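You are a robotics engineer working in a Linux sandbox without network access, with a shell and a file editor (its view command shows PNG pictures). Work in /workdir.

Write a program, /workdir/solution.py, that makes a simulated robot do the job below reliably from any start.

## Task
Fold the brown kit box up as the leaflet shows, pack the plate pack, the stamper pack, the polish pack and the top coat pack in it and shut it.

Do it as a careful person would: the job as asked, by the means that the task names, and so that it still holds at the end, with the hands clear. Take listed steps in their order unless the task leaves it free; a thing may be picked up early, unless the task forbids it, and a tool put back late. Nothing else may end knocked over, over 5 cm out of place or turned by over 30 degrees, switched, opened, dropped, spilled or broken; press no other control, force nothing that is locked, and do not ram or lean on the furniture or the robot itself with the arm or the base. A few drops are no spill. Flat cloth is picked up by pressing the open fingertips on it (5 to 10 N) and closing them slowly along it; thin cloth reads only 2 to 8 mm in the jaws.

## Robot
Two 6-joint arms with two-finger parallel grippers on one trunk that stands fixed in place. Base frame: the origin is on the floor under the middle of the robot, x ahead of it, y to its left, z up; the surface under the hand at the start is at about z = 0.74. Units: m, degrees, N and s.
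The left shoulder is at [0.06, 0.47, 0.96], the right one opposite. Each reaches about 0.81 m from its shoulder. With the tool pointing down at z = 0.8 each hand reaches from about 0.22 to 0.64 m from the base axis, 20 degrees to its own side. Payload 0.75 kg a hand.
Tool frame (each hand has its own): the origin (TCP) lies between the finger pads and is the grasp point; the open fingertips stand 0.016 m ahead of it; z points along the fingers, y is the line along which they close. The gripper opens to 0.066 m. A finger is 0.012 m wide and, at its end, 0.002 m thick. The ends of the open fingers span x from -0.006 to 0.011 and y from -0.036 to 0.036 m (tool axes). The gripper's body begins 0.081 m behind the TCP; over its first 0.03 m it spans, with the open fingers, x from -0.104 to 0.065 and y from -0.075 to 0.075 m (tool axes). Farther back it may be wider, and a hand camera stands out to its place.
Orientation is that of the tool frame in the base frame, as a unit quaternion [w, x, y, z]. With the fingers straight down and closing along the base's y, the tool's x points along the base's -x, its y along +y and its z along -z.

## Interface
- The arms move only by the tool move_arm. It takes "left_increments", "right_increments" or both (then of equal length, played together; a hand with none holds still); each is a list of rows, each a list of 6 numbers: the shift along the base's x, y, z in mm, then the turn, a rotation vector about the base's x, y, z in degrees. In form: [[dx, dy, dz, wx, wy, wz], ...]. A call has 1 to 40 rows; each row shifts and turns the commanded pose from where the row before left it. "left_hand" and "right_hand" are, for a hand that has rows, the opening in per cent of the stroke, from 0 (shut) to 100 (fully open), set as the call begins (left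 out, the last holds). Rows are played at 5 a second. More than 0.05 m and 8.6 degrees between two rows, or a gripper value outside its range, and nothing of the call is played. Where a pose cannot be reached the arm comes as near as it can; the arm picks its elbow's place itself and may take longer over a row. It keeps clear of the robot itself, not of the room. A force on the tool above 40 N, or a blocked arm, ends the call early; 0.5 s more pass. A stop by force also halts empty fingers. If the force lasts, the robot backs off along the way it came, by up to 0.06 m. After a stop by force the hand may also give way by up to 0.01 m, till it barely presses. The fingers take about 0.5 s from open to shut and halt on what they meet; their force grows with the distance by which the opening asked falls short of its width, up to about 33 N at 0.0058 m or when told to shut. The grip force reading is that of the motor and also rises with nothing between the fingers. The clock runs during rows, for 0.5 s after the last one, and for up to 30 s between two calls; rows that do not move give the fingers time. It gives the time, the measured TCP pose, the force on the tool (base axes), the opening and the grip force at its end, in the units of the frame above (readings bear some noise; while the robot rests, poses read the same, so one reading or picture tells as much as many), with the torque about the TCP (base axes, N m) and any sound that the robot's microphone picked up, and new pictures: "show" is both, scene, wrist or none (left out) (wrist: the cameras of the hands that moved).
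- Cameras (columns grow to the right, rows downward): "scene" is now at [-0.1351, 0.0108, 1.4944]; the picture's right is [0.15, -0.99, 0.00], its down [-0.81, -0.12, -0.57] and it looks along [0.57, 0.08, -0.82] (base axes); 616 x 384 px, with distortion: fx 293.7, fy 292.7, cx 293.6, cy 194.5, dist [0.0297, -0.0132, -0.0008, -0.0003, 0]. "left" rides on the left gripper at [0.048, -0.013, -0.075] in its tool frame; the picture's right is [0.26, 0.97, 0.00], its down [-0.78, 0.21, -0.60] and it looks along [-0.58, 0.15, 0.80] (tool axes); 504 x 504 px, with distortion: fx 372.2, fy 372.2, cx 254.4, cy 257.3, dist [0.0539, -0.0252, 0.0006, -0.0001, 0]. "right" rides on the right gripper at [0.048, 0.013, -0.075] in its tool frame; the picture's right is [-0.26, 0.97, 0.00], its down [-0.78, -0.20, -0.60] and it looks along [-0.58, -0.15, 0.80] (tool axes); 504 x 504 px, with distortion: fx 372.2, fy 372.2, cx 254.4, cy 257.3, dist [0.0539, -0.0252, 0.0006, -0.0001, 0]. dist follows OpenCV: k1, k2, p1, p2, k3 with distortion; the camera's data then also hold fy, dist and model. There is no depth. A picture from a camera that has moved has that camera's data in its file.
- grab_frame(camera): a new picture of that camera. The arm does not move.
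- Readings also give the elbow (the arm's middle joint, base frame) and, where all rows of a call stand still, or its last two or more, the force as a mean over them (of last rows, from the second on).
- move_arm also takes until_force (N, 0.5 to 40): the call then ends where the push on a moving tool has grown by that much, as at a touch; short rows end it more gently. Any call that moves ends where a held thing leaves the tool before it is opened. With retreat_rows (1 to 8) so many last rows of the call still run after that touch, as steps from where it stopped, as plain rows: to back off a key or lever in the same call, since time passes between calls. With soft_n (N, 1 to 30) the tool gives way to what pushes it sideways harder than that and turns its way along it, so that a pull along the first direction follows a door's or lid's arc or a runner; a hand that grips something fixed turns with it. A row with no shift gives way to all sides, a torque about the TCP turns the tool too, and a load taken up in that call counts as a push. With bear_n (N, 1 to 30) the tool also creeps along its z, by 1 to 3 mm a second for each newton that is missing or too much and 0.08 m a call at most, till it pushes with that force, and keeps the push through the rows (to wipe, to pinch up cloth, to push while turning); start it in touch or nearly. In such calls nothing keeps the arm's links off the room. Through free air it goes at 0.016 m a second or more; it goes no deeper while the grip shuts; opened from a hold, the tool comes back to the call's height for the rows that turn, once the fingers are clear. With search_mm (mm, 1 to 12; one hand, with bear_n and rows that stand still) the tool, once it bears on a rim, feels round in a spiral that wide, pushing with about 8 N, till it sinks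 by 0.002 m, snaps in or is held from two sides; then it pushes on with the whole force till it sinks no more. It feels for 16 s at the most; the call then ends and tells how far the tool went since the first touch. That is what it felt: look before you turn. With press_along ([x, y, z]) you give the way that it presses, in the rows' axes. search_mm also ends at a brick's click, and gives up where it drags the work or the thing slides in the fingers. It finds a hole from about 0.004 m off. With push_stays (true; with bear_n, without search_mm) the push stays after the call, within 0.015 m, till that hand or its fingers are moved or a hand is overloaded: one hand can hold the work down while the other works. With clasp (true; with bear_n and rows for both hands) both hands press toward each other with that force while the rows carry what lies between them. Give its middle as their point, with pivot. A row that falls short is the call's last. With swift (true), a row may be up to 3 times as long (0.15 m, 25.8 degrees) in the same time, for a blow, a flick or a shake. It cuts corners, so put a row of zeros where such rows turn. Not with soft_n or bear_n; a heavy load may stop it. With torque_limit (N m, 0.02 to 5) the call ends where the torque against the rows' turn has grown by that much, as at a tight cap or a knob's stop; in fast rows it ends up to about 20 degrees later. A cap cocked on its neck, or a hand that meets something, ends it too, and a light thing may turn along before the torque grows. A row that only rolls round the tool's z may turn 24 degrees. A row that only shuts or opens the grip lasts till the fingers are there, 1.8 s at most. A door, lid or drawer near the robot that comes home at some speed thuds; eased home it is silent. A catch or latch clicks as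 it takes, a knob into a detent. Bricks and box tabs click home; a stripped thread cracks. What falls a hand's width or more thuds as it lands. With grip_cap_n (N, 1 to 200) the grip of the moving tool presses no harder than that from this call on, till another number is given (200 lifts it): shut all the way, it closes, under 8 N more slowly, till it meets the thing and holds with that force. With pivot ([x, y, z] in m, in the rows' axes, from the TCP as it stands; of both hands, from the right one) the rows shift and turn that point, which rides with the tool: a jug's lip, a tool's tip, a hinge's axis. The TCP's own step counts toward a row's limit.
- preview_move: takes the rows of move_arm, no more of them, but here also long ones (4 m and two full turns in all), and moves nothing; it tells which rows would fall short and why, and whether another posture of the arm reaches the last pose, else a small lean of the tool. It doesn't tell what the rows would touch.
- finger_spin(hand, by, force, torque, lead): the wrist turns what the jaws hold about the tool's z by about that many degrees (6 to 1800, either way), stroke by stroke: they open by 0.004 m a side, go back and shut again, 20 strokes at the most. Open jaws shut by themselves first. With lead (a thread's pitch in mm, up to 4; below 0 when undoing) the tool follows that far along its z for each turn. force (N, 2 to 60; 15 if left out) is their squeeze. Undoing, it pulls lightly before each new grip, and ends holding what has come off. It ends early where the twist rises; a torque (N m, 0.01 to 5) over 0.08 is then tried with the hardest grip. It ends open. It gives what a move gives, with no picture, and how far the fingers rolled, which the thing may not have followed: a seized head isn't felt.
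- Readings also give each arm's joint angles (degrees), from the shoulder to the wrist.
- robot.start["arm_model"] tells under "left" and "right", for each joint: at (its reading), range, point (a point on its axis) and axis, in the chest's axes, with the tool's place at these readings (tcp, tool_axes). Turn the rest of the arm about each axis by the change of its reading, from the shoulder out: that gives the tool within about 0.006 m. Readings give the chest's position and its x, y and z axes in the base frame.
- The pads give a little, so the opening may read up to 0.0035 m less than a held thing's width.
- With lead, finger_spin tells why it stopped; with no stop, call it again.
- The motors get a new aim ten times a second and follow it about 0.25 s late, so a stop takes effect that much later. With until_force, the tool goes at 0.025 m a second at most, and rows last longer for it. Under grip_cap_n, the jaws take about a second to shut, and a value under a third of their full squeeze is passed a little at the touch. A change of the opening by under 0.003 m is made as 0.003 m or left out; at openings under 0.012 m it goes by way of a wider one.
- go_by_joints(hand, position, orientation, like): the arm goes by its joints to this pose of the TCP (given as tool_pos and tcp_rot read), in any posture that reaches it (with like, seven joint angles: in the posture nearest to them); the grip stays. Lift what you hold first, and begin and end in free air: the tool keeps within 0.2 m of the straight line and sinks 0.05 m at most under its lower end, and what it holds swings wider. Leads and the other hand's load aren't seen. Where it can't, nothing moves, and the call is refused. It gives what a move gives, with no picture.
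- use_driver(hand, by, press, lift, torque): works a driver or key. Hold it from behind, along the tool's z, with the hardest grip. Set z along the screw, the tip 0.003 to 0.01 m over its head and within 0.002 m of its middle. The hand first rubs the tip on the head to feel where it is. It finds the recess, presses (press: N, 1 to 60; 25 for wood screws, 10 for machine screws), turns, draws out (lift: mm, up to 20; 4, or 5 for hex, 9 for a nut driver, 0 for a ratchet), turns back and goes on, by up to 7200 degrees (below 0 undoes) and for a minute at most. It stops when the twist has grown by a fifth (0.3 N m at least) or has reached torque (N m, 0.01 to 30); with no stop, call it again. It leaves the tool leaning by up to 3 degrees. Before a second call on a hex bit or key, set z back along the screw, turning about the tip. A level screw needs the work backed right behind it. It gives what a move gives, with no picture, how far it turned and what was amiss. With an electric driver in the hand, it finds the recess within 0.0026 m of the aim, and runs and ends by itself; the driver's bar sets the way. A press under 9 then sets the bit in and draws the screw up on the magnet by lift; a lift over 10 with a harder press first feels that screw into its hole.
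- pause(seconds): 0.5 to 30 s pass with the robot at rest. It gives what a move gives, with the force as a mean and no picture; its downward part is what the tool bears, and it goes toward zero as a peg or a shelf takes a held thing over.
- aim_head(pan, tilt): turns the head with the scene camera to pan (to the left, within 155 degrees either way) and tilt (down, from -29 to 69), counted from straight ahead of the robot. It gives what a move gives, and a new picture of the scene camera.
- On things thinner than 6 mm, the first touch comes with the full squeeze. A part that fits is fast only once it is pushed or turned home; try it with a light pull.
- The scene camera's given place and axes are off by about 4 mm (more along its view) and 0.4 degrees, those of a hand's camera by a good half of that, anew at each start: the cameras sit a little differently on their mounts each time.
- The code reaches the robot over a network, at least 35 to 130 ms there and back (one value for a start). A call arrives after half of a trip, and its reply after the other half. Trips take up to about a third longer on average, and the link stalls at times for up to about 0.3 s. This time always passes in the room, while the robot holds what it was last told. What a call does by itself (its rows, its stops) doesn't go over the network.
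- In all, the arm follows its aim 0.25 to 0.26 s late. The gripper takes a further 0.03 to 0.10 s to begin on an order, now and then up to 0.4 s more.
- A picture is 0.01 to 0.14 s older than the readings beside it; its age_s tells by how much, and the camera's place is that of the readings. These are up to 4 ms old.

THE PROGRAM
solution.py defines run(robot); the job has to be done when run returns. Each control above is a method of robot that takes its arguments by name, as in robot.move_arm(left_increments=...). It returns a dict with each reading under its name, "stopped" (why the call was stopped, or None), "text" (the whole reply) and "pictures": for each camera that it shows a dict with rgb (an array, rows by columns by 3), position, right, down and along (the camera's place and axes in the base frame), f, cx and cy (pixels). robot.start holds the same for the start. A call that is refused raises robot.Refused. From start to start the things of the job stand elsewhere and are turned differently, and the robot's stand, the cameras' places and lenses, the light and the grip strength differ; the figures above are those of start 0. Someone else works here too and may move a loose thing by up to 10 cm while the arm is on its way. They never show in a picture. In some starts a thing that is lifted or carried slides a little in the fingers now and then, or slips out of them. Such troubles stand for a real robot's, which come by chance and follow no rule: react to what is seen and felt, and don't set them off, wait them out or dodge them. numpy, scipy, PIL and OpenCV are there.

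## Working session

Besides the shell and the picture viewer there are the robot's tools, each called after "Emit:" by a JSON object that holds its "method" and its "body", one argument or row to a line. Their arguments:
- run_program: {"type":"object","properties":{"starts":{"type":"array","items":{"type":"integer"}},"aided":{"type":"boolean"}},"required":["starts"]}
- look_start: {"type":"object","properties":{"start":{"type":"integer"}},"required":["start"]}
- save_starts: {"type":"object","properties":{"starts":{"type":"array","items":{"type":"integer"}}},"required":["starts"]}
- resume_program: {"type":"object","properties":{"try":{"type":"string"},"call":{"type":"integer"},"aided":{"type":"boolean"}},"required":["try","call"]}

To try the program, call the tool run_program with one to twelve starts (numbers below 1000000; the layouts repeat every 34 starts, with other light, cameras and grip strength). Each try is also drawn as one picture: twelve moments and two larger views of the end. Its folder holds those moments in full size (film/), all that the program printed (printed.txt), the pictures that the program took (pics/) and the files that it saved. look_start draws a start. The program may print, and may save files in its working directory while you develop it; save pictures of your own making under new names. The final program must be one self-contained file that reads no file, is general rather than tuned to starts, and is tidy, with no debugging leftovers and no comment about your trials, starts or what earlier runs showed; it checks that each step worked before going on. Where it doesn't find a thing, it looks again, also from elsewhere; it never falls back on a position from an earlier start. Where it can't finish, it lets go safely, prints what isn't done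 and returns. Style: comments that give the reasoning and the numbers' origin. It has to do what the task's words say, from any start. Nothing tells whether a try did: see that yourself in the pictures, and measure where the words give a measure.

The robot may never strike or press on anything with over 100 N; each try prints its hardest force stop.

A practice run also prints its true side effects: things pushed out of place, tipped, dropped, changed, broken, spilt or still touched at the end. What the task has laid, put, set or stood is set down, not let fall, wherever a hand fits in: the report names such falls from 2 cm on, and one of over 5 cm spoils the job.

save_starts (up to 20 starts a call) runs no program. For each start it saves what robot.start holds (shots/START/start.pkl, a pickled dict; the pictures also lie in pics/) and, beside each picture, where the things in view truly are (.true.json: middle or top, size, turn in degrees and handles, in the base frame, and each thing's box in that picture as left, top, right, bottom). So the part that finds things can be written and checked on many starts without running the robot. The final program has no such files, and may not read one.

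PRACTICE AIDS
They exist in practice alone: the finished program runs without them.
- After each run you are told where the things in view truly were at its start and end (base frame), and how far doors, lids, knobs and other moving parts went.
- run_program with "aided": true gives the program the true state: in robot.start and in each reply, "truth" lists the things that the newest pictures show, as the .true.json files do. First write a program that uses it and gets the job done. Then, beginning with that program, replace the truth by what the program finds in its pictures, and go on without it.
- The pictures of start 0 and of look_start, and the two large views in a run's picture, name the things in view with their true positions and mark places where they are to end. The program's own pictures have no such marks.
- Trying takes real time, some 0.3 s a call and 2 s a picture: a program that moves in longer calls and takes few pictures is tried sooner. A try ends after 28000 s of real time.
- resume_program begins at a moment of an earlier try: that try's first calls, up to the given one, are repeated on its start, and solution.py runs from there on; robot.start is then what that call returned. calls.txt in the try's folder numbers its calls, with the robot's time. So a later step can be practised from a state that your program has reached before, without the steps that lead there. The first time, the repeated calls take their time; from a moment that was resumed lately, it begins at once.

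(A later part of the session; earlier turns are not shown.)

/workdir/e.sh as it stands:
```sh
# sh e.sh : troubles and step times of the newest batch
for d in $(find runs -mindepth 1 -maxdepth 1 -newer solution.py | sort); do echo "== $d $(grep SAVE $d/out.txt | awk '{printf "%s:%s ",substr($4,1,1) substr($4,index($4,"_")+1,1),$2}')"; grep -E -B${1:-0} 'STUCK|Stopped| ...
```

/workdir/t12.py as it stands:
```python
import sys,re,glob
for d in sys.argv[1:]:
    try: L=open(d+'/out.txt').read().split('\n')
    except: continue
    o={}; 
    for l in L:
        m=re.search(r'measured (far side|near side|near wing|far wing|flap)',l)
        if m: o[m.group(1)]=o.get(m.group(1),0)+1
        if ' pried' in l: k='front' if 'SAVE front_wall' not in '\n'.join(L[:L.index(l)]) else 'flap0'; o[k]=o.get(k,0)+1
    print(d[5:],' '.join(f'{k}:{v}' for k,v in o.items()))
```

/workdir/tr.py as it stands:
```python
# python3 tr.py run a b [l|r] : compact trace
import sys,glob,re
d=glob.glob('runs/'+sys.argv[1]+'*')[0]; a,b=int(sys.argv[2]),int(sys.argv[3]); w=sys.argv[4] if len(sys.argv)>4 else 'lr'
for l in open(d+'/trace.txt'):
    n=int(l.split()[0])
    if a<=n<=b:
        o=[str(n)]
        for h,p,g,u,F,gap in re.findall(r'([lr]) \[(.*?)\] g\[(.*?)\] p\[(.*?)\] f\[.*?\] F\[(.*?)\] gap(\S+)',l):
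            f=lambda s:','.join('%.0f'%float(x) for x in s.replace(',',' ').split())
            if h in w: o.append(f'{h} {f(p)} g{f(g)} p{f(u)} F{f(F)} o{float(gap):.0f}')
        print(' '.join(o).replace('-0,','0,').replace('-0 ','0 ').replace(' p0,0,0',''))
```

Emit:
{"method": "run_program", "body": {
  "starts": [112,115,117,119,120,121,123,124,125,128,132,134],
  "aided": true
}}

```text
start 112: the program ran to its end; ended at 393 s after 313 calls; force stops 0; side effects: none; picture: runs/077_start112/film.png
truly, at the start (base frame, m): brown kit box middle [0.431, -0.082, 0.741], turned 175.0 degrees; plate pack middle [0.462, -0.415, 0.751], turned 34.0 degrees; brown kit box inside top [0.43, -0.083, 0.742], turned 175.0 degrees; stamper pack middle [0.592, -0.418, 0.753], turned 147.0 degrees; polish pack middle [0.511, 0.394, 0.753], turned 73.0 degrees; top coat pack middle [0.467, 0.303, 0.753], turned 5.0 degrees; brown kit box right back ear middle [0.304, -0.192, 0.741], turned to 0.0 degrees (shut 90.0, open 0.0); brown kit box right side middle [0.314, -0.072, 0.741], turned to -0.0 degrees (shut 90.0, open 0.0); brown kit box back wall middle [0.42, -0.202, 0.741], turned to -0.0 degrees (shut 90.0, open 0.0); brown kit box right front ear middle [0.325, 0.049, 0.741], turned to -0.0 degrees (shut 90.0, open 0.0); brown kit box right lid wing middle [0.302, -0.314, 0.741], turned to 0.0 degrees (shut 90.0, open 0.0); brown kit box lid middle [0.41, -0.319, 0.741], turned to -0.0 degrees (shut 90.0, open 0.0); brown kit box front wall middle [0.441, 0.038, 0.741], turned to -0.0 degrees (shut 90.0, open 0.0); brown kit box wall top middle [0.443, 0.066, 0.741], turned to -0.0 degrees (shut 90.0, open 0.0); brown kit box inner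 wall middle [0.446, 0.094, 0.741], turned to -0.0 degrees (shut 90.0, open 0.0); brown kit box left back ear middle [0.537, -0.212, 0.741], turned to 0.0 degrees (shut 90.0, open 0.0)
truly, at the end (base frame, m): brown kit box middle [0.439, -0.086, 0.741], turned 175.0 degrees; plate pack middle [0.334, -0.54, 0.749], turned 0.0 degrees; brown kit box inside top [0.439, -0.087, 0.742], turned 175.0 degrees; stamper pack middle [0.476, -0.539, 0.753], turned 180.0 degrees; polish pack middle [0.496, 0.538, 0.753], turned 0.0 degrees; top coat pack middle [0.341, 0.539, 0.753], turned 0.0 degrees; brown kit box lid flap middle [0.407, -0.435, 0.741], turned to 0.0 degrees (shut 90.0, open 0.0); brown kit box right lid wing middle [0.309, -0.316, 0.741], turned to 0.1 degrees (shut 90.0, open 0.0); brown kit box lid middle [0.417, -0.322, 0.741], turned to 0.0 degrees (shut 90.0, open 0.0); brown kit box left lid wing middle [0.524, -0.336, 0.741], turned to 0.0 degrees (shut 90.0, open 0.0); brown kit box right back ear middle [0.311, -0.194, 0.741], turned to 0.0 degrees (shut 90.0, open 0.0); brown kit box back wall middle [0.428, -0.206, 0.741], turned to -0.0 degrees (shut 90.0, open 0.0)
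truly, parts that move: brown kit box right back ear turns from 90 (shut) to 0 (open) degrees: 0 at the start, 0 to 0 on the way, 0 at the end; brown kit box right side turns from 90 (shut) to 0 (open) degrees: -0 at the start, -0 to -0 on the way, -0 at the end; brown kit box back wall turns from 90 (shut) to 0 (open) degrees: -0 at the start, -0 to -0 on the way, -0 at the end; brown kit box right front ear turns from 90 (shut) to 0 (open) degrees: -0 at the start, -0 to -0 on the way, 0 at the end; brown kit box right lid wing turns from 90 (shut) to 0 (open) degrees: 0 at the start, 0 to 0.1 on the way, 0.1 at the end; brown kit box lid turns from 90 (shut) to 0 (open) degrees: -0 at the start, -0 to -0 on the way, 0 at the end; brown kit box front wall turns from 90 (shut) to 0 (open) degrees: -0 at the start, -0 to -0 on the way, 0 at the end; brown kit box wall top turns from 90 (shut) to 0 (open) degrees: -0 at the start, -0 to -0 on the way, -0 at the end

start 115: the program ran to its end; ended at 1687 s after 1257 calls; force stops 0; side effects: none; picture: runs/077_start115/film.png
truly, at the start (base frame, m): brown kit box middle [0.441, 0.152, 0.741], turned 151.0 degrees; plate pack middle [0.551, -0.351, 0.749], turned -120.0 degrees; brown kit box inside top [0.44, 0.151, 0.742], turned 151.0 degrees; stamper pack middle [0.432, -0.364, 0.753], turned -16.0 degrees; polish pack middle [0.359, 0.55, 0.753], turned 123.0 degrees; top coat pack middle [0.563, 0.448, 0.753], turned 144.0 degrees; brown kit box lid middle [0.326, -0.056, 0.741], turned to -0.0 degrees (shut 90.0, open 0.0); brown kit box left lid wing middle [0.419, -0.112, 0.741], turned to 0.0 degrees (shut 90.0, open 0.0); brown kit box lid flap middle [0.271, -0.155,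 0.741], turned to 0.0 degrees (shut 90.0, open 0.0); brown kit box right front ear middle [0.397, 0.314, 0.741], turned to -0.0 degrees (shut 90.0, open 0.0); brown kit box right side middle [0.338, 0.208, 0.741], turned to 0.0 degrees (shut 90.0, open 0.0); brown kit box back wall middle [0.382, 0.046, 0.741], turned to -0.0 degrees (shut 90.0, open 0.0); brown kit box front wall middle [0.499, 0.257, 0.741], turned to -0.0 degrees (shut 90.0, open 0.0); brown kit box right lid wing middle [0.229, -0.008, 0.741], turned to 0.0 degrees (shut 90.0, open 0.0); brown kit box wall top middle [0.513, 0.282, 0.741], turned to -0.0 degrees (shut 90.0, open 0.0); brown kit box left back ear middle [0.485, -0.01, 0.741], turned to 0.0 degrees (shut 90.0, open 0.0)
truly, at the end (base frame, m): top coat pack middle [0.35, 0.047, 0.755], turned 92.0 degrees
truly, parts that move: brown kit box lid turns from 90 (shut) to 0 (open) degrees: -0 at the start, -2.1 to 93.6 on the way, 93.6 at the end; brown kit box left lid wing turns from 90 (shut) to 0 (open) degrees: 0 at the start, 0 to 169.7 on the way, 100.6 at the end; brown kit box lid flap turns from 90 (shut) to 0 (open) degrees: 0 at the start, -24.7 to 123 on the way, 123 at the end; brown kit box right front ear turns from 90 (shut) to 0 (open) degrees: -0 at the start, -27.7 to 148.7 on the way, 89.6 at the end; brown kit box right side turns from 90 (shut) to 0 (open) degrees: 0 at the start, 0 to 149.7 on the way, 91.3 at the end; brown kit box back wall turns from 90 (shut) to 0 (open) degrees: -0 at the start, -3.8 to 91 on the way, 87.8 at the end; brown kit box front wall turns from 90 (shut) to 0 (open) degrees: -0 at the start, -0 to 90.5 on the way, 89.5 at the end; brown kit box right lid wing turns from 90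 (shut) to 0 (open) degrees: 0 at the start, 0 to 164.2 on the way, 98.1 at the end

start 117: the program ran to its end; ended at 1773 s after 1316 calls; force stops 1, the hardest at 61 N; side effects: none; picture: runs/077_start117/film.png
truly, at the start (base frame, m): brown kit box middle [0.408, 0.076, 0.741], turned 167.0 degrees; plate pack middle [0.306, -0.399, 0.749], turned 59.0 degrees; brown kit box inside top [0.408, 0.075, 0.742], turned 167.0 degrees; stamper pack middle [0.585, -0.385, 0.753], turned 132.0 degrees; polish pack middle [0.364, 0.331, 0.753], turned -15.0 degrees; top coat pack middle [0.498, 0.377, 0.753], turned 152.0 degrees; brown kit box lid middle [0.355, -0.155, 0.741], turned to 0.0 degrees (shut 90.0, open 0.0); brown kit box right front ear middle [0.322, 0.221, 0.741], turned to -0.0 degrees (shut 90.0, open 0.0); brown kit box front wall middle [0.436, 0.194, 0.741], turned to -0.0 degrees (shut 90.0, open 0.0); brown kit box right lid wing middle [0.249, -0.135, 0.741], turned to 0.0 degrees (shut 90.0, open 0.0); brown kit box back wall middle [0.381, -0.041, 0.741], turned to -0.0 degrees (shut 90.0, open 0.0); brown kit box wall top middle [0.442, 0.222, 0.741], turned to -0.0 degrees (shut 90.0, open 0.0); brown kit box inner wall middle [0.448, 0.249, 0.741], turned to -0.0 degrees (shut 90.0, open 0.0); brown kit box right back ear middle [0.268, -0.015, 0.741], turned to 0.0 degrees (shut 90.0, open 0.0); brown kit box right side middle [0.294, 0.102, 0.741], turned to 0.0 degrees (shut 90.0, open 0.0); brown kit box left lid wing middle [0.46, -0.183, 0.741], turned to 0.0 degrees (shut 90.0, open 0.0)
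truly, at the end (base frame, m): top coat pack middle [0.347, 0.05, 0.755], turned 89.0 degrees
truly, parts that move: brown kit box lid turns from 90 (shut) to 0 (open) degrees: 0 at the start, -2.1 to 93.9 on the way, 93.9 at the end; brown kit box right front ear turns from 90 (shut) to 0 (open) degrees: -0 at the start, -25.6 to 146.4 on the way, 89.6 at the end; brown kit box front wall turns from 90 (shut) to 0 (open) degrees: -0 at the start, -0 to 90.5 on the way, 89.5 at the end; brown kit box right lid wing turns from 90 (shut) to 0 (open) degrees: 0 at the start, 0 to 162.9 on the way, 97.2 at the end; brown kit box back wall turns from 90 (shut) to 0 (open) degrees: -0 at the start, -3.6 to 90.9 on the way, 87.8 at the end; brown kit box wall top turns from 90 (shut) to 0 (open) degrees: -0 at the start, -0.1 to 99.9 on the way, 88.9 at the end; brown kit box inner wall turns from 90 (shut) to 0 (open) degrees: -0 at the start, -0 to 107.1 on the way, 90.3 at the end; brown kit box right back ear turns from 90 (shut) to 0 (open) degrees: 0 at the start, -25.6 to 157.2 on the way, 90.6 at the end

start 119: the program ran to its end; ended at 1584 s after 1192 calls; force stops 0; side effects: none; picture: runs/077_start119/film.png
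truly, at the start (base frame, m): brown kit box middle [0.437, 0.179, 0.741], turned 141.0 degrees; plate pack middle [0.392, -0.47, 0.749], turned -60.0 degrees; brown kit box inside top [0.436, 0.178, 0.742], turned 141.0 degrees; stamper pack middle [0.358, -0.344, 0.753], turned -67.0 degrees; polish pack middle [0.364, 0.441, 0.753], turned -143.0 degrees; top coat pack middle [0.514, 0.476, 0.753], turned 100.0 degrees; brown kit box right back ear middle [0.271, 0.16, 0.741], turned to 0.0 degrees (shut 90.0, open 0.0); brown kit box lid flap middle [0.215, -0.093, 0.741], turned to 0.0 degrees (shut 90.0, open 0.0); brown kit box back wall middle [0.361, 0.086, 0.741], turned to -0.0 degrees (shut 90.0, open 0.0); brown kit box right side middle [0.346, 0.253, 0.741], turned to 0.0 degrees (shut 90.0, open 0.0); brown kit box lid middle [0.287, -0.005, 0.741], turned to 0.0 degrees (shut 90.0, open 0.0); brown kit box left lid wing middle [0.368, -0.076, 0.741], turned to 0.0 degrees (shut 90.0, open 0.0); brown kit box right lid wing middle [0.2, 0.06, 0.741], turned to 0.0 degrees (shut 90.0, open 0.0); brown kit box left back ear middle [0.452, 0.013, 0.741], turned to 0.0 degrees (shut 90.0, open 0.0); brown kit box right front ear middle [0.423, 0.347, 0.741], turned to -0.0 degrees (shut 90.0, open 0.0); brown kit box left side middle [0.528, 0.105, 0.741], turned to -0.0 degrees (shut 90.0, open 0.0)
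truly, at the end (base frame, m): top coat pack middle [0.356, 0.04, 0.755], turned 91.0 degrees
truly, parts that move: brown kit box right back ear turns from 90 (shut) to 0 (open) degrees: 0 at the start, -27.7 to 156.1 on the way, 89.6 at the end; brown kit box lid flap turns from 90 (shut) to 0 (open) degrees: 0 at the start, -25.8 to 123.2 on the way, 123.2 at the end; brown kit box back wall turns from 90 (shut) to 0 (open) degrees: -0 at the start, -3.6 to 91.1 on the way, 88.1 at the end; brown kit box right side turns from 90 (shut) to 0 (open) degrees: 0 at the start, 0 to 149.4 on the way, 91.3 at the end; brown kit box lid turns from 90 (shut) to 0 (open) degrees: 0 at the start, -0.2 to 93.6 on the way, 93.6 at the end; brown kit box left lid wing turns from 90 (shut) to 0 (open) degrees: 0 at the start, 0 to 169.1 on the way, 100.1 at the end; brown kit box right lid wing turns from 90 (shut) to 0 (open) degrees: 0 at the start, 0 to 165.4 on the way, 98.4 at the end; brown kit box left back ear turns from 90 (shut) to 0 (open) degrees: 0 at the start, -25.1 to 158.1 on the way, 89.6 at the end

start 120: the program ran to its end; ended at 1660 s after 1274 calls; force stops 0; side effects: none; picture: runs/077_start120/film.png
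truly, at the start (base frame, m): brown kit box middle [0.438, 0.108, 0.741], turned 163.0 degrees; plate pack middle [0.334, -0.393, 0.749], turned 101.0 degrees; brown kit box inside top [0.437, 0.107, 0.742], turned 163.0 degrees; stamper pack middle [0.516, -0.332, 0.753], turned 89.0 degrees; polish pack middle [0.35, 0.336, 0.753], turned 73.0 degrees; top coat pack middle [0.456, 0.511, 0.753], turned -50.0 degrees; brown kit box right front ear middle [0.361, 0.258, 0.741], turned to -0.0 degrees (shut 90.0, open 0.0); brown kit box wall top middle [0.481, 0.25, 0.741], turned to -0.0 degrees (shut 90.0, open 0.0); brown kit box inner wall middle [0.489, 0.277, 0.741], turned to -0.0 degrees (shut 90.0, open 0.0); brown kit box front wall middle [0.473, 0.223, 0.741], turned to -0.0 degrees (shut 90.0, open 0.0); brown kit box lid middle [0.369, -0.12, 0.741], turned to 0.0 degrees (shut 90.0, open 0.0); brown kit box right lid wing middle [0.264, -0.092, 0.741], turned to 0.0 degrees (shut 90.0, open 0.0); brown kit box right side middle [0.326, 0.142, 0.741], turned to 0.0 degrees (shut 90.0, open 0.0); brown kit box lid flap middle [0.336, -0.228, 0.741], turned to 0.0 degrees (shut 90.0, open 0.0); brown kit box back wall middle [0.403, -0.008, 0.741], turned to -0.0 degrees (shut 90.0, open 0.0); brown kit box left lid wing middle [0.471, -0.155, 0.741], turned to 0.0 degrees (shut 90.0, open 0.0)
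truly, at the end (base frame, m): top coat pack middle [0.348, 0.046, 0.755], turned -89.0 degrees
truly, parts that move: brown kit box right front ear turns from 90 (shut) to 0 (open) degrees: -0 at the start, -27.4 to 149.7 on the way, 89.6 at the end; brown kit box wall top turns from 90 (shut) to 0 (open) degrees: -0 at the start, -0.1 to 100.5 on the way, 89.5 at the end; brown kit box inner wall turns from 90 (shut) to 0 (open) degrees: -0 at the start, -0 to 106.1 on the way, 89.7 at the end; brown kit box front wall turns from 90 (shut) to 0 (open) degrees: -0 at the start, -0 to 90.5 on the way, 89.5 at the end; brown kit box lid turns from 90 (shut) to 0 (open) degrees: 0 at the start, -3 to 92.9 on the way, 92.9 at the end; brown kit box right lid wing turns from 90 (shut) to 0 (open) degrees: 0 at the start, 0 to 162 on the way, 96.4 at the end; brown kit box right side turns from 90 (shut) to 0 (open) degrees: 0 at the start, -0.1 to 148.8 on the way, 91.3 at the end; brown kit box lid flap turns from 90 (shut) to 0 (open) degrees: 0 at the start, -22.4 to 117 on the way, 117 at the end

start 121: the program ran to its end; ended at 2076 s after 1588 calls; force stops 0; side effects: none; picture: runs/077_start121/film.png
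truly, at the start (base frame, m): brown kit box middle [0.396, 0.059, 0.741], turned 168.0 degrees; plate pack middle [0.376, -0.338, 0.75], turned -138.0 degrees; brown kit box inside top [0.396, 0.058, 0.742], turned 168.0 degrees; stamper pack middle [0.498, -0.324, 0.753], turned -163.0 degrees; polish pack middle [0.574, 0.421, 0.753], turned -161.0 degrees; top coat pack middle [0.377, 0.325, 0.753], turned 77.0 degrees; brown kit box right back ear middle [0.258, -0.035, 0.741], turned to 0.0 degrees (shut 90.0, open 0.0); brown kit box back wall middle [0.372, -0.059, 0.741], turned to -0.0 degrees (shut 90.0, open 0.0); brown kit box right lid wing middle [0.242, -0.156, 0.741], turned to 0.0 degrees (shut 90.0, open 0.0); brown kit box lid middle [0.349, -0.174, 0.741], turned to 0.0 degrees (shut 90.0, open 0.0); brown kit box front wall middle [0.421, 0.177, 0.741], turned to -0.0 degrees (shut 90.0, open 0.0); brown kit box wall top middle [0.426, 0.205, 0.741], turned to -0.0 degrees (shut 90.0, open 0.0); brown kit box inner wall middle [0.432, 0.232, 0.741], turned to -0.0 degrees (shut 90.0, open 0.0); brown kit box right front ear middle [0.306, 0.201, 0.741], turned to -0.0 degrees (shut 90.0, open 0.0); brown kit box right side middle [0.282, 0.082, 0.741], turned to -0.0 degrees (shut 90.0, open 0.0); brown kit box left front ear middle [0.535, 0.155, 0.741], turned to 0.0 degrees (shut 90.0, open 0.0)
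truly, at the end (base frame, m): top coat pack middle [0.349, 0.039, 0.755], turned 91.0 degrees
truly, parts that move: brown kit box right back ear turns from 90 (shut) to 0 (open) degrees: 0 at the start, -24.7 to 156 on the way, 89.5 at the end; brown kit box back wall turns from 90 (shut) to 0 (open) degrees: -0 at the start, -3.8 to 90.9 on the way, 87.8 at the end; brown kit box right lid wing turns from 90 (shut) to 0 (open) degrees: 0 at the start, 0 to 160.3 on the way, 95.4 at the end; brown kit box lid turns from 90 (shut) to 0 (open) degrees: 0 at the start, -2.1 to 93.7 on the way, 93.7 at the end; brown kit box front wall turns from 90 (shut) to 0 (open) degrees: -0 at the start, -0 to 90.5 on the way, 89.5 at the end; brown kit box wall top turns from 90 (shut) to 0 (open) degrees: -0 at the start, -0.2 to 99.9 on the way, 89 at the end; brown kit box inner wall turns from 90 (shut) to 0 (open) degrees: -0 at the start, -4 to 105 on the way, 90.2 at the end; brown kit box right front ear turns from 90 (shut) to 0 (open) degrees: -0 at the start, -24.8 to 150.1 on the way, 89.6 at the end

start 123: the program ran to its end; ended at 1921 s after 1381 calls; force stops 0; side effects: none; picture: runs/077_start123/film.png
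truly, at the start (base frame, m): brown kit box middle [0.429, 0.061, 0.741], turned 165.0 degrees; plate pack middle [0.47, -0.238, 0.751], turned 12.0 degrees; brown kit box inside top [0.429, 0.06, 0.742], turned 165.0 degrees; stamper pack middle [0.391, -0.373, 0.753], turned -152.0 degrees; polish pack middle [0.553, 0.381, 0.753], turned 112.0 degrees; top coat pack middle [0.265, 0.44, 0.753], turned -88.0 degrees; brown kit box right back ear middle [0.285, -0.024, 0.741], turned to 0.0 degrees (shut 90.0, open 0.0); brown kit box right front ear middle [0.348, 0.209, 0.741], turned to -0.0 degrees (shut 90.0, open 0.0); brown kit box right lid wing middle [0.261, -0.143, 0.741], turned to 0.0 degrees (shut 90.0, open 0.0); brown kit box front wall middle [0.461, 0.178, 0.741], turned to -0.0 degrees (shut 90.0, open 0.0); brown kit box wall top middle [0.468, 0.205, 0.741], turned to -0.0 degrees (shut 90.0, open 0.0); brown kit box back wall middle [0.397, -0.055, 0.741], turned to -0.0 degrees (shut 90.0, open 0.0); brown kit box inner wall middle [0.476, 0.232, 0.741], turned to -0.0 degrees (shut 90.0, open 0.0); brown kit box lid middle [0.367, -0.168, 0.741], turned to -0.0 degrees (shut 90.0, open 0.0); brown kit box right side middle [0.316, 0.092, 0.741], turned to -0.0 degrees (shut 90.0, open 0.0); brown kit box lid flap middle [0.337, -0.277, 0.741], turned to 0.0 degrees (shut 90.0, open 0.0)
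truly, at the end (base frame, m): top coat pack middle [0.355, 0.054, 0.755], turned -91.0 degrees
truly, parts that move: brown kit box right back ear turns from 90 (shut) to 0 (open) degrees: 0 at the start, -27.7 to 155.8 on the way, 91.4 at the end; brown kit box right front ear turns from 90 (shut) to 0 (open) degrees: -0 at the start, -27.7 to 147 on the way, 89.6 at the end; brown kit box right lid wing turns from 90 (shut) to 0 (open) degrees: 0 at the start, 0 to 161.9 on the way, 96.3 at the end; brown kit box front wall turns from 90 (shut) to 0 (open) degrees: -0 at the start, -0 to 90.5 on the way, 89.5 at the end; brown kit box wall top turns from 90 (shut) to 0 (open) degrees: -0 at the start, -0.1 to 100 on the way, 88.1 at the end; brown kit box back wall turns from 90 (shut) to 0 (open) degrees: -0 at the start, -3.7 to 90.9 on the way, 87.8 at the end; brown kit box inner wall turns from 90 (shut) to 0 (open) degrees: -0 at the start, -0 to 106.6 on the way, 91.1 at the end; brown kit box lid turns from 90 (shut) to 0 (open) degrees: -0 at the start, -2.6 to 93.5 on the way, 93.5 at the end

start 124: the program ran to its end; ended at 1680 s after 1200 calls; force stops 0; side effects: none; picture: runs/077_start124/film.png
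truly, at the start (base frame, m): brown kit box middle [0.425, -0.06, 0.741], turned 151.0 degrees; plate pack middle [0.365, -0.5, 0.749], turned -156.0 degrees; brown kit box inside top [0.424, -0.061, 0.742], turned 151.0 degrees; stamper pack middle [0.6, -0.453, 0.753], turned -65.0 degrees; polish pack middle [0.418, 0.319, 0.753], turned -55.0 degrees; top coat pack middle [0.328, 0.411, 0.753], turned -3.0 degrees; brown kit box right front ear middle [0.381, 0.103, 0.741], turned to -0.0 degrees (shut 90.0, open 0.0); brown kit box wall top middle [0.496, 0.071, 0.741], turned to -0.0 degrees (shut 90.0, open 0.0); brown kit box inner wall middle [0.51, 0.096, 0.741], turned to -0.0 degrees (shut 90.0, open 0.0); brown kit box front wall middle [0.483, 0.046, 0.741], turned to -0.0 degrees (shut 90.0, open 0.0); brown kit box right side middle [0.322, -0.004, 0.741], turned to 0.0 degrees (shut 90.0, open 0.0); brown kit box left lid wing middle [0.404, -0.324, 0.741], turned to 0.0 degrees (shut 90.0, open 0.0); brown kit box left back ear middle [0.47, -0.221, 0.741], turned to 0.0 degrees (shut 90.0, open 0.0); brown kit box lid middle [0.311, -0.268, 0.741], turned to -0.0 degrees (shut 90.0, open 0.0); brown kit box left front ear middle [0.586, -0.009, 0.741], turned to -0.0 degrees (shut 90.0, open 0.0); brown kit box back wall middle [0.367, -0.166, 0.741], turned to -0.0 degrees (shut 90.0, open 0.0)
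truly, at the end (base frame, m): top coat pack middle [0.348, 0.039, 0.755], turned -90.0 degrees
truly, parts that move: brown kit box right front ear turns from 90 (shut) to 0 (open) degrees: -0 at the start, -27.2 to 150 on the way, 89.6 at the end; brown kit box wall top turns from 90 (shut) to 0 (open) degrees: -0 at the start, -0.2 to 102.3 on the way, 88.4 at the end; brown kit box inner wall turns from 90 (shut) to 0 (open) degrees: -0 at the start, -0 to 105.9 on the way, 90.8 at the end; brown kit box front wall turns from 90 (shut) to 0 (open) degrees: -0 at the start, -0 to 90.5 on the way, 89.5 at the end; brown kit box right side turns from 90 (shut) to 0 (open) degrees: 0 at the start, -0.1 to 148.7 on the way, 90.3 at the end; brown kit box left lid wing turns from 90 (shut) to 0 (open) degrees: 0 at the start, 0 to 170.4 on the way, 101.3 at the end; brown kit box left back ear turns from 90 (shut) to 0 (open) degrees: 0 at the start, -27.7 to 158.4 on the way, 89.6 at the end; brown kit box lid turns from 90 (shut) to 0 (open) degrees: -0 at the start, -3.5 to 93.8 on the way, 93.8 at the end

start 125: the program ran to its end; ended at 1780 s after 1378 calls; force stops 0; side effects: none; picture: runs/077_start125/film.png
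truly, at the start (base frame, m): brown kit box middle [0.409, 0.009, 0.741], turned 162.0 degrees; plate pack middle [0.378, -0.379, 0.75], turned -121.0 degrees; brown kit box inside top [0.408, 0.008, 0.742], turned 162.0 degrees; stamper pack middle [0.558, -0.293, 0.753], turned -75.0 degrees; polish pack middle [0.342, 0.398, 0.753], turned 54.0 degrees; top coat pack middle [0.504, 0.335, 0.753], turned -125.0 degrees; brown kit box right front ear middle [0.335, 0.161, 0.741], turned to -0.0 degrees (shut 90.0, open 0.0); brown kit box right side middle [0.297, 0.045, 0.741], turned to -0.0 degrees (shut 90.0, open 0.0); brown kit box front wall middle [0.446, 0.124, 0.741], turned to -0.0 degrees (shut 90.0, open 0.0); brown kit box wall top middle [0.454, 0.151, 0.741], turned to -0.0 degrees (shut 90.0, open 0.0); brown kit box inner wall middle [0.463, 0.178, 0.741], turned to -0.0 degrees (shut 90.0, open 0.0); brown kit box back wall middle [0.372, -0.105, 0.741], turned to -0.0 degrees (shut 90.0, open 0.0); brown kit box lid middle [0.336, -0.217, 0.741], turned to -0.0 degrees (shut 90.0, open 0.0); brown kit box right back ear middle [0.261, -0.069, 0.741], turned to 0.0 degrees (shut 90.0, open 0.0); brown kit box right lid wing middle [0.232, -0.187, 0.741], turned to 0.0 degrees (shut 90.0, open 0.0); brown kit box left back ear middle [0.483, -0.141, 0.741], turned to 0.0 degrees (shut 90.0, open 0.0)
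truly, at the end (base frame, m): top coat pack middle [0.353, 0.046, 0.755], turned 90.0 degrees
truly, parts that move: brown kit box right front ear turns from 90 (shut) to 0 (open) degrees: -0 at the start, -20.8 to 146.3 on the way, 89.6 at the end; brown kit box right side turns from 90 (shut) to 0 (open) degrees: -0 at the start, -0.1 to 146.6 on the way, 91.3 at the end; brown kit box front wall turns from 90 (shut) to 0 (open) degrees: -0 at the start, -0 to 90.5 on the way, 89.5 at the end; brown kit box wall top turns from 90 (shut) to 0 (open) degrees: -0 at the start, -0.1 to 99.7 on the way, 88.7 at the end; brown kit box inner wall turns from 90 (shut) to 0 (open) degrees: -0 at the start, -0 to 106 on the way, 90.5 at the end; brown kit box back wall turns from 90 (shut) to 0 (open) degrees: -0 at the start, -3.7 to 90.7 on the way, 87.8 at the end; brown kit box lid turns from 90 (shut) to 0 (open) degrees: -0 at the start, -2.4 to 93.1 on the way, 93.1 at the end; brown kit box right back ear turns from 90 (shut) to 0 (open) degrees: 0 at the start, -20.8 to 158.7 on the way, 89.6 at the end

start 128: the program ran to its end; ended at 1785 s after 1277 calls; force stops 0; side effects: none; picture: runs/077_start128/film.png
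truly, at the start (base frame, m): brown kit box middle [0.44, 0.059, 0.741], turned 158.0 degrees; plate pack middle [0.36, -0.386, 0.749], turned -161.0 degrees; brown kit box inside top [0.44, 0.058, 0.742], turned 158.0 degrees; stamper pack middle [0.541, -0.259, 0.753], turned 23.0 degrees; polish pack middle [0.355, 0.374, 0.753], turned -93.0 degrees; top coat pack middle [0.527, 0.414, 0.753], turned 90.0 degrees; brown kit box lid middle [0.352, -0.162, 0.741], turned to 0.0 degrees (shut 90.0, open 0.0); brown kit box back wall middle [0.395, -0.053, 0.741], turned to -0.0 degrees (shut 90.0, open 0.0); brown kit box right front ear middle [0.377, 0.215, 0.741], turned to -0.0 degrees (shut 90.0, open 0.0); brown kit box right lid wing middle [0.25, -0.125, 0.741], turned to 0.0 degrees (shut 90.0, open 0.0); brown kit box right back ear middle [0.287, -0.009, 0.741], turned to 0.0 degrees (shut 90.0, open 0.0); brown kit box right side middle [0.332, 0.102, 0.741], turned to 0.0 degrees (shut 90.0, open 0.0); brown kit box left lid wing middle [0.451, -0.206, 0.741], turned to 0.0 degrees (shut 90.0, open 0.0); brown kit box front wall middle [0.485, 0.171, 0.741], turned to -0.0 degrees (shut 90.0, open 0.0); brown kit box wall top middle [0.496, 0.197, 0.741], turned to -0.0 degrees (shut 90.0, open 0.0); brown kit box lid flap middle [0.31, -0.267, 0.741], turned to 0.0 degrees (shut 90.0, open 0.0)
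truly, at the end (base frame, m): top coat pack middle [0.35, 0.046, 0.755], turned 91.0 degrees
truly, parts that move: brown kit box lid turns from 90 (shut) to 0 (open) degrees: 0 at the start, -2.4 to 92.6 on the way, 92.6 at the end; brown kit box back wall turns from 90 (shut) to 0 (open) degrees: -0 at the start, -3.6 to 91 on the way, 87.7 at the end; brown kit box right front ear turns from 90 (shut) to 0 (open) degrees: -0 at the start, -21 to 146.6 on the way, 89.6 at the end; brown kit box right lid wing turns from 90 (shut) to 0 (open) degrees: 0 at the start, 0 to 159.1 on the way, 94.7 at the end; brown kit box right back ear turns from 90 (shut) to 0 (open) degrees: 0 at the start, -20.9 to 157.7 on the way, 89.5 at the end; brown kit box right side turns from 90 (shut) to 0 (open) degrees: 0 at the start, 0 to 146.6 on the way, 91.2 at the end; brown kit box left lid wing turns from 90 (shut) to 0 (open) degrees: 0 at the start, 0 to 166.2 on the way, 98.5 at the end; brown kit box front wall turns from 90 (shut) to 0 (open) degrees: -0 at the start, -0 to 90.5 on the way, 89.5 at the end

start 132: the program ran to its end; ended at 1552 s after 1149 calls; force stops 0; side effects: none; picture: runs/077_start132/film.png
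truly, at the start (base frame, m): brown kit box middle [0.403, 0.006, 0.741], turned 164.0 degrees; plate pack middle [0.349, -0.373, 0.751], turned 122.0 degrees; brown kit box inside top [0.403, 0.005, 0.742], turned 164.0 degrees; stamper pack middle [0.492, -0.416, 0.753], turned -76.0 degrees; polish pack middle [0.362, 0.322, 0.753], turned -83.0 degrees; top coat pack middle [0.532, 0.484, 0.753], turned -93.0 degrees; brown kit box back wall middle [0.371, -0.11, 0.741], turned to 0.0 degrees (shut 90.0, open 0.0); brown kit box right front ear middle [0.324, 0.155, 0.741], turned to -0.0 degrees (shut 90.0, open 0.0); brown kit box lid middle [0.339, -0.222, 0.741], turned to 0.0 degrees (shut 90.0, open 0.0); brown kit box inner wall middle [0.451, 0.177, 0.741], turned to -0.0 degrees (shut 90.0, open 0.0); brown kit box wall top middle [0.444, 0.15, 0.741], turned to -0.0 degrees (shut 90.0, open 0.0); brown kit box right back ear middle [0.258, -0.077, 0.741], turned to 0.0 degrees (shut 90.0, open 0.0); brown kit box front wall middle [0.436, 0.123, 0.741], turned to -0.0 degrees (shut 90.0, open 0.0); brown kit box right lid wing middle [0.234, -0.197, 0.741], turned to -0.0 degrees (shut 90.0, open 0.0); brown kit box left back ear middle [0.483, -0.141, 0.741], turned to 0.0 degrees (shut 90.0, open 0.0); brown kit box left lid wing middle [0.442, -0.255, 0.741], turned to 0.0 degrees (shut 90.0, open 0.0)
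truly, at the end (base frame, m): top coat pack middle [0.345, 0.054, 0.755], turned 90.0 degrees
truly, parts that move: brown kit box back wall turns from 90 (shut) to 0 (open) degrees: 0 at the start, -3.4 to 90.9 on the way, 87.8 at the end; brown kit box right front ear turns from 90 (shut) to 0 (open) degrees: -0 at the start, -27.7 to 150.1 on the way, 89.6 at the end; brown kit box lid turns from 90 (shut) to 0 (open) degrees: 0 at the start, -2.8 to 94.1 on the way, 94.1 at the end; brown kit box inner wall turns from 90 (shut) to 0 (open) degrees: -0 at the start, -0 to 107.7 on the way, 91.1 at the end; brown kit box wall top turns from 90 (shut) to 0 (open) degrees: -0 at the start, -0.1 to 90.3 on the way, 88.1 at the end; brown kit box right back ear turns from 90 (shut) to 0 (open) degrees: 0 at the start, -27.7 to 154.5 on the way, 89.5 at the end; brown kit box front wall turns from 90 (shut) to 0 (open) degrees: -0 at the start, -0 to 90.5 on the way, 89.5 at the end; brown kit box right lid wing turns from 90 (shut) to 0 (open) degrees: -0 at the start, -0 to 166.3 on the way, 99.4 at the end

start 134: the program ran to its end; ended at 1850 s after 1386 calls; force stops 0; side effects: polish pack was let fall 3 cm into its place; picture: runs/077_start134/film.png
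truly, at the start (base frame, m): brown kit box middle [0.442, 0.112, 0.741], turned 167.0 degrees; plate pack middle [0.461, -0.36, 0.749], turned -28.0 degrees; brown kit box inside top [0.442, 0.11, 0.742], turned 167.0 degrees; stamper pack middle [0.492, -0.471, 0.753], turned 162.0 degrees; polish pack middle [0.416, 0.302, 0.755], turned 177.0 degrees; top coat pack middle [0.5, 0.395, 0.753], turned -72.0 degrees; brown kit box right front ear middle [0.356, 0.257, 0.741], turned to 0.0 degrees (shut 90.0, open 0.0); brown kit box right side middle [0.328, 0.138, 0.741], turned to 0.0 degrees (shut 90.0, open 0.0); brown kit box front wall middle [0.47, 0.229, 0.741], turned to -0.0 degrees (shut 90.0, open 0.0); brown kit box wall top middle [0.476, 0.257, 0.741], turned to 0.0 degrees (shut 90.0, open 0.0); brown kit box inner wall middle [0.483, 0.284, 0.741], turned to 0.0 degrees (shut 90.0, open 0.0); brown kit box right back ear middle [0.301, 0.022, 0.741], turned to 0.0 degrees (shut 90.0, open 0.0); brown kit box right lid wing middle [0.281, -0.099, 0.741], turned to 0.0 degrees (shut 90.0, open 0.0); brown kit box lid middle [0.388, -0.12, 0.741], turned to 0.0 degrees (shut 90.0, open 0.0); brown kit box left front ear middle [0.584, 0.203, 0.741], turned to -0.0 degrees (shut 90.0, open 0.0); brown kit box lid flap middle [0.362, -0.23, 0.741], turned to 0.0 degrees (shut 90.0, open 0.0)
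truly, at the end (base frame, m): top coat pack middle [0.367, 0.059, 0.755], turned -87.0 degrees
truly, parts that move: brown kit box right front ear turns from 90 (shut) to 0 (open) degrees: 0 at the start, -23.7 to 147.8 on the way, 89.6 at the end; brown kit box right side turns from 90 (shut) to 0 (open) degrees: 0 at the start, -8.9 to 147.6 on the way, 90.6 at the end; brown kit box front wall turns from 90 (shut) to 0 (open) degrees: -0 at the start, -0 to 90.5 on the way, 89.5 at the end; brown kit box wall top turns from 90 (shut) to 0 (open) degrees: 0 at the start, 0 to 99.5 on the way, 88.7 at the end; brown kit box inner wall turns from 90 (shut) to 0 (open) degrees: 0 at the start, 0 to 106.5 on the way, 90.5 at the end; brown kit box right back ear turns from 90 (shut) to 0 (open) degrees: 0 at the start, -23.7 to 158.1 on the way, 89.5 at the end; brown kit box right lid wing turns from 90 (shut) to 0 (open) degrees: 0 at the start, 0 to 163.2 on the way, 97.1 at the end; brown kit box lid turns from 90 (shut) to 0 (open) degrees: 0 at the start, -2.1 to 93 on the way, 93 at the end
```

```bash
cd /workdir; sh e.sh; python3 t12.py runs/077*; cat runs/077_start112/out.txt | cut -c1-200 | head -40
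```

```text
== runs/077_start112 fb:38s ct:190s 
STUCK the left hand cannot reach [0.4 0.2 0.7]
--
STUCK the left hand cannot reach [0.4 0.1 0.7]
--
STUCK the left hand cannot reach [0.4 0.1 0.7]
--
STUCK the left hand cannot reach [0.4 0.1 0.7]
--
Stopped, since the left hand cannot reach [0.4 0.1 0.7]. Not done: squaring the box, the far side, the near side, the front ears, the front wall, the 
== runs/077_start115 fb:38s ct:141s ss:214s fs:295s ns:413s fe:537s fw:673s be:839s bw:1089s nw:1163s fw:1271s ff:1340s pa:1552s ss:1686s 
== runs/077_start117 fb:38s ct:231s ss:309s fs:382s ns:487s fe:619s fw:747s be:909s bw:1122s nw:1188s fw:1324s ff:1366s pa:1635s ss:1773s 
    65 stopped in row 4 (right hand): the force on the tool passed its limit at 61 N (the readings are from after the stop); the commanded pose is now
STUCK the arm fell short (stopped in row 4 (right hand): the force on the tool passed its limit at 61 N (the readings are from after the stop); the co
== runs/077_start119 fb:37s ct:209s ss:284s fs:396s ns:494s fe:619s fw:746s be:878s bw:1062s nw:1134s fw:1216s ff:1262s pa:1452s ss:1584s 
== runs/077_start120 fb:37s ct:211s ss:292s fs:401s ns:507s fe:625s fw:740s be:906s bw:1111s nw:1180s fw:1266s ff:1312s pa:1531s ss:1660s 
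== runs/077_start121 fb:37s ct:182s ss:270s fs:348s ns:493s fe:610s fw:968s be:1127s bw:1376s nw:1439s fw:1615s ff:1737s pa:1939s ss:2076s 
STUCK the inner wall does not go down
--
STUCK the inner wall does not go down
--
STUCK the inner wall does not go down
--
STUCK the left hand cannot reach [ 0.4 -0.1  0.7]
== runs/077_start123 fb:40s ct:227s ss:313s fs:401s ns:606s fe:747s fw:871s be:1040s bw:1343s nw:1415s fw:1504s ff:1548s pa:1773s ss:1921s 
== runs/077_start124 fb:40s ct:183s ss:245s fs:327s ns:437s fe:566s fw:693s be:845s bw:1100s nw:1180s fw:1268s ff:1310s pa:1549s ss:1680s 
== runs/077_start125 fb:37s ct:220s ss:286s fs:369s ns:482s fe:610s fw:727s be:870s bw:1142s nw:1214s fw:1383s ff:1426s pa:1651s ss:1780s 
== runs/077_start128 fb:40s ct:235s ss:310s fs:387s ns:496s fe:626s fw:755s be:914s bw:1184s nw:1256s fw:1351s ff:1399s pa:1642s ss:1784s 
== runs/077_start132 fb:36s ct:190s ss:233s fs:314s ns:420s fe:549s fw:675s be:847s bw:1018s nw:1091s fw:1170s ff:1212s pa:1425s ss:1552s 
== runs/077_start134 fb:38s ct:270s ss:331s fs:411s ns:534s fe:667s fw:807s be:964s bw:1294s nw:1362s fw:1454s ff:1494s pa:1705s ss:1850s 
077_start112 
077_start115 far side:1 near side:1 front:1 flap0:2 near wing:1 far wing:1 flap:1
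077_start117 far side:1 near side:1 front:1 flap0:1 near wing:1 far wing:2 flap:1
077_start119 far side:2 near side:1 front:1 flap0:1 near wing:1 far wing:1 flap:1
077_start120 far side:2 near side:1 front:1 flap0:1 near wing:1 far wing:1 flap:1
077_start121 far side:1 near side:2 front:1 flap0:2 near wing:1 far wing:3 flap:1
077_start123 far side:1 near side:3 front:1 flap0:3 near wing:1 far wing:1 flap:1
077_start124 far side:1 near side:1 front:1 flap0:2 near wing:1 far wing:1 flap:1
077_start125 far side:1 near side:1 front:1 flap0:3 near wing:1 far wing:3 flap:1
077_start128 far side:1 near side:1 front:1 flap0:2 near wing:1 far wing:1 flap:1
077_start132 far side:1 near side:1 front:1 flap0:1 near wing:1 far wing:1 flap:1
077_start134 far side:1 near side:1 front:1 flap0:4 near wing:1 far wing:1 flap:1
25 38s SAVE find_blank  | 441 -81 -5 / 431 -82 -5
    100 right plate [ 475.1 -414.7] 33 mis 1.3 [13.1  0.3 -0.5]
158 190s SAVE clear_table  | 442 -81 -5 / 431 -82 -5
    landed left 5.0
STUCK the left hand cannot reach [0.4 0.2 0.7]
185 stuck  | 442 -81 -5 / 434 -85 -5
STUCK the left hand cannot reach [0.4 0.1 0.7]
228 stuck  | 446 -84 -5 / 435 -85 -5
STUCK the left hand cannot reach [0.4 0.1 0.7]
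266 stuck  | 447 -83 -5 / 437 -86 -5
    landed left 4.6
STUCK the left hand cannot reach [0.4 0.1 0.7]
303 stuck  | 450 -85 -5 / 439 -86 -5
Stopped, since the left hand cannot reach [0.4 0.1 0.7]. Not done: squaring the box, the far side, the near side, the front ears, the front wall, the back ears, the back wall, the near wing, the far w
```

```bash
cd /workdir; head -12 runs/077_start117/out.txt | cut -c1-260; python3 tr.py 077_start117 40 70 r; echo; python3 tr.py 077_start112 158 186
```

```text
25 38s SAVE find_blank  | 416 79 -13 / 408 76 -13
    42 stopped in row 10 (left hand): the held thing left the tool; the commanded pose is now the measured one
    gap polish 0.0
    62 right plate [ 313.6 -396.2] 58 mis 1.7 [ 7.6  2.8 -0.8]
    65 stopped in row 4 (right hand): the force on the tool passed its limit at 61 N (the readings are from after the stop); the commanded pose is now the measured one
STUCK the arm fell short (stopped in row 4 (right hand): the force on the tool passed its limit at 61 N (the readings are from after the stop); the commanded pose is now the measured one)
68 stuck 
    95 stopped in row 2 (left hand): the held thing left the tool; the commanded pose is now the measured one
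    gap top coat 0.0
    173 right plate [ 307.5 -461.2] 59 mis 1.3 [ 7.5  1.8 -1.2]
201 231s SAVE clear_table  | 417 78 -13 / 408 76 -13
265 309s SAVE straighten  | 378 98 -2 / 368 96 -2
40 r 268,-518,988 g2,-2,2 F3,0,0 o66
41 r 268,-518,988 g2,-2,2 F3,-1,-1 o66
42 r 267,-518,988 g3,-2,2 F1,1,0 o66
43 r 267,-518,988 g3,-2,2 F2,1,0 o66
44 r 267,-519,988 g3,-1,2 F1,1,0 o66
45 r 267,-519,988 g3,-1,2 F3,-1,-1 o66
47 r 267,-520,988 g3,0,2 F4,-1,0 o66
48 r 267,-520,988 g3,0,2 F3,-1,-1 o66
49 r 267,-520,988 g3,0,2 F3,-1,-1 o66
50 r 267,-520,988 g3,0,2 F4,-2,0 o66
55 r 276,-462,870 g0,1,0 F2,-1,3 o66
56 r 276,-462,850 g0,1,0 F1,-1,4 o66
58 r 302,-419,806 g-3,1,-1 F-6,-1,2 o66
59 r 303,-417,806 g-4,-1,-1 F-3,-2,2 o66
60 r 297,-418,804 g2,-1,1 F2,0,4 o66
61 r 299,-417,804 g1,-1,0 F1,0,5 o66
63 r 316,-396,771 g-3,-1,-1 F-5,-4,4 o66
64 r 312,-396,769 g1,0,1 F1,0,4 o66
65 r 312,-396,758 g1,0,-14 F-4,-1,2 o66
66 r 312,-396,758 g1,0,-14 F-5,-2,2 o66
67 r 312,-396,758 g2,0,-14 F-1,-1,0 o66

158 l 265,519,989 g5,1,1 F1,0,0 o66 r 272,-519,992 g-2,-1,-2 F7,0,3 o66
159 l 448,43,864 g5,-5,6 F-7,8,1 o66 r 272,-519,992 g-1,-1,-2 F6,1,2 o66
160 l 449,40,812 g3,-1,3 F-1,2,3 o66 r 271,-519,992 g-1,-1,-2 F6,0,1 o66
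161 l 452,38,814 g0,1,1 F-1,1,3 o66 r 271,-519,992 g-1,-1,-2 F5,0,1 o66
163 l 453,35,757 g-1,4,-2 F2,-2,4 o66 r 271,-519,992 g0,-1,-2 F5,-1,1 o66
164 l 451,38,753 g1,1,2 F-4,3,4 o66 r 271,-519,992 g0,-1,-2 F4,-1,0 o66
165 l 450,40,752 g2,-1,3 F-6,7,4 o66 r 271,-519,992 g0,-1,-2 F5,-1,1 o66
167 l 456,34,748 g-3,5,-8 F-6,7,8 o66 r 270,-519,991 g0,-1,-1 F4,0,1 o66
168 l 456,34,744 g-4,5,-8 F-6,7,7 o66 r 420,-302,873 g3,2,-3 F-8,-4,0 o66
169 l 456,34,744 g-4,5,-8 F-6,8,6 o66 r 422,-302,814 g2,2,2 F2,0,4 o66
170 l 456,33,744 g-4,5,-8 F-6,7,7 o66 r 424,-300,811 g0,0,4 F2,0,5 o66
171 l 456,33,744 g-4,5,-8 F-5,6,8 o66 r 423,-301,814 g0,0,1 F1,1,3 o66
173 l 456,33,744 g-4,6,-8 F-6,6,8 o66 r 423,-301,755 g0,1,0 F0,2,3 o66
175 l 456,33,744 g-4,6,-8 F-4,4,6 o66 r 425,-301,740 g-2,1,-2 F-1,-1,11 o66
176 l 456,33,744 g-4,6,-8 F-4,5,6 o66 r 425,-301,740 g-2,1,-4 F-7,-3,20 o66
177 l 455,34,744 g-3,4,-2 F10,-10,-4 o66 r 425,-301,741 g-2,1,-4 F-6,-4,21 o66
178 l 457,33,747 g-4,6,-5 p0,0,6 F2,-6,-8 o66 r 425,-301,741 g-2,1,-4 F-6,-4,20 o66
179 l 457,33,748 g-4,6,-6 p0,0,6 F3,-6,-7 o66 r 425,-301,741 g-2,1,-2 F-4,-1,6 o66
180 l 457,33,748 g-4,6,-6 p0,0,6 F2,-5,-6 o66 r 426,-300,741 g-2,0,-2 p0,0,-8 F2,1,13 o66
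181 l 457,33,748 g-5,6,-6 p0,0,6 F4,-4,-6 o66 r 426,-301,742 g-2,0,-2 p0,0,-10 F-2,-1,15 o66
182 l 457,33,748 g-5,6,-6 p0,0,6 F2,-5,-7 o66 r 426,-301,741 g-2,0,-2 p0,0,-4 F-1,0,8 o66
183 l 457,33,749 g-5,6,-7 p0,0,6 F4,-5,-6 o66 r 426,-300,741 g-2,0,-2 p0,0,-4 F-9,-4,9 o66
184 l 458,33,749 g-5,6,-7 p0,0,6 F4,-5,-5 o66 r 426,-301,741 g-2,0,-2 p0,0,-4 F-3,-2,8 o66
```

```bash
cd /workdir; awk '/SAVE flap/,/SAVE pack_all/' runs/077_start134/out.txt | cut -c1-200; head -20 runs/077_start134/out.txt | cut -c1-200
```

```text
1127 1494s SAVE flap flap=70/62 | 382 135 -2 / 379 138 -2
1192 packed plate [ -3. -37.  10.] yaw 0 t0 [ 4.3 41. ] lid=0/-2 | 379 14 0 / 379 14 0
1223 packed stamper [-47.  40.  14.] yaw -89 t0 [-39.2 -39.5]  | 372 17 3 / 371 16 3
    1243 stopped in row 5 (left hand): the held thing left the tool; the commanded pose is now the measured one
1254 packed polish [40. 39. 14.] yaw 91 t0 [ 48.6 -34.2]  | 373 18 3 / 372 17 3
1285 packed top coat [-9. 39. 14.] yaw -88 t0 [ -1.5 -36.4] 
1300 1705s SAVE pack_all  | 374 18 3 / 372 17 3
25 38s SAVE find_blank  | 444 108 -13 / 442 112 -13
    41 stopped in row 9 (left hand): the held thing left the tool; the commanded pose is now the measured one
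    gap polish 0.0
    136 stopped in row 2 (left hand): the held thing left the tool; the commanded pose is now the measured one
    137 stopped (left hand): the held thing left the tool; the commanded pose is now the measured one
    gap polish 0.0
227 270s SAVE clear_table  | 446 107 -13 / 442 112 -13
274 331s SAVE straighten  | 389 99 -2 / 386 103 -1
    bear right 23 -28.87929451730592 27.606883199665987
324 measured far side fs=80/89 ffe=0/-12 fbe=0/-12 ns=0/-7 | 391 94 -1 / 384 98 -1
329 411s SAVE far_side fs=82/89? ns=0/-2? | 391 94 -1 / 383 96 -1
419 measured near side fs=82/84 ns=75/87 nfe=0/-10 nbe=0/-10 | 470 97 -4 / 467 102 -3
424 534s SAVE near_side ns=82/87?
    bear right 12 -3.966028850974155 6.658077800686923
479 nudged fs=82/90 ffe=0/97 | 423 101 -1 / 419 102 0
483 ear ffe=90/92
    490 stopped in row 5 (left hand): the held thing left the tool; the commanded pose is now the measured one
497 nudged ns=82/92 nfe=0/93 | 423 101 -1 / 419 103 -1
501 ear ns=82/88 nfe=90/88 | 423 101 -1 / 418 102 -1
503 667s SAVE front_ears 
```

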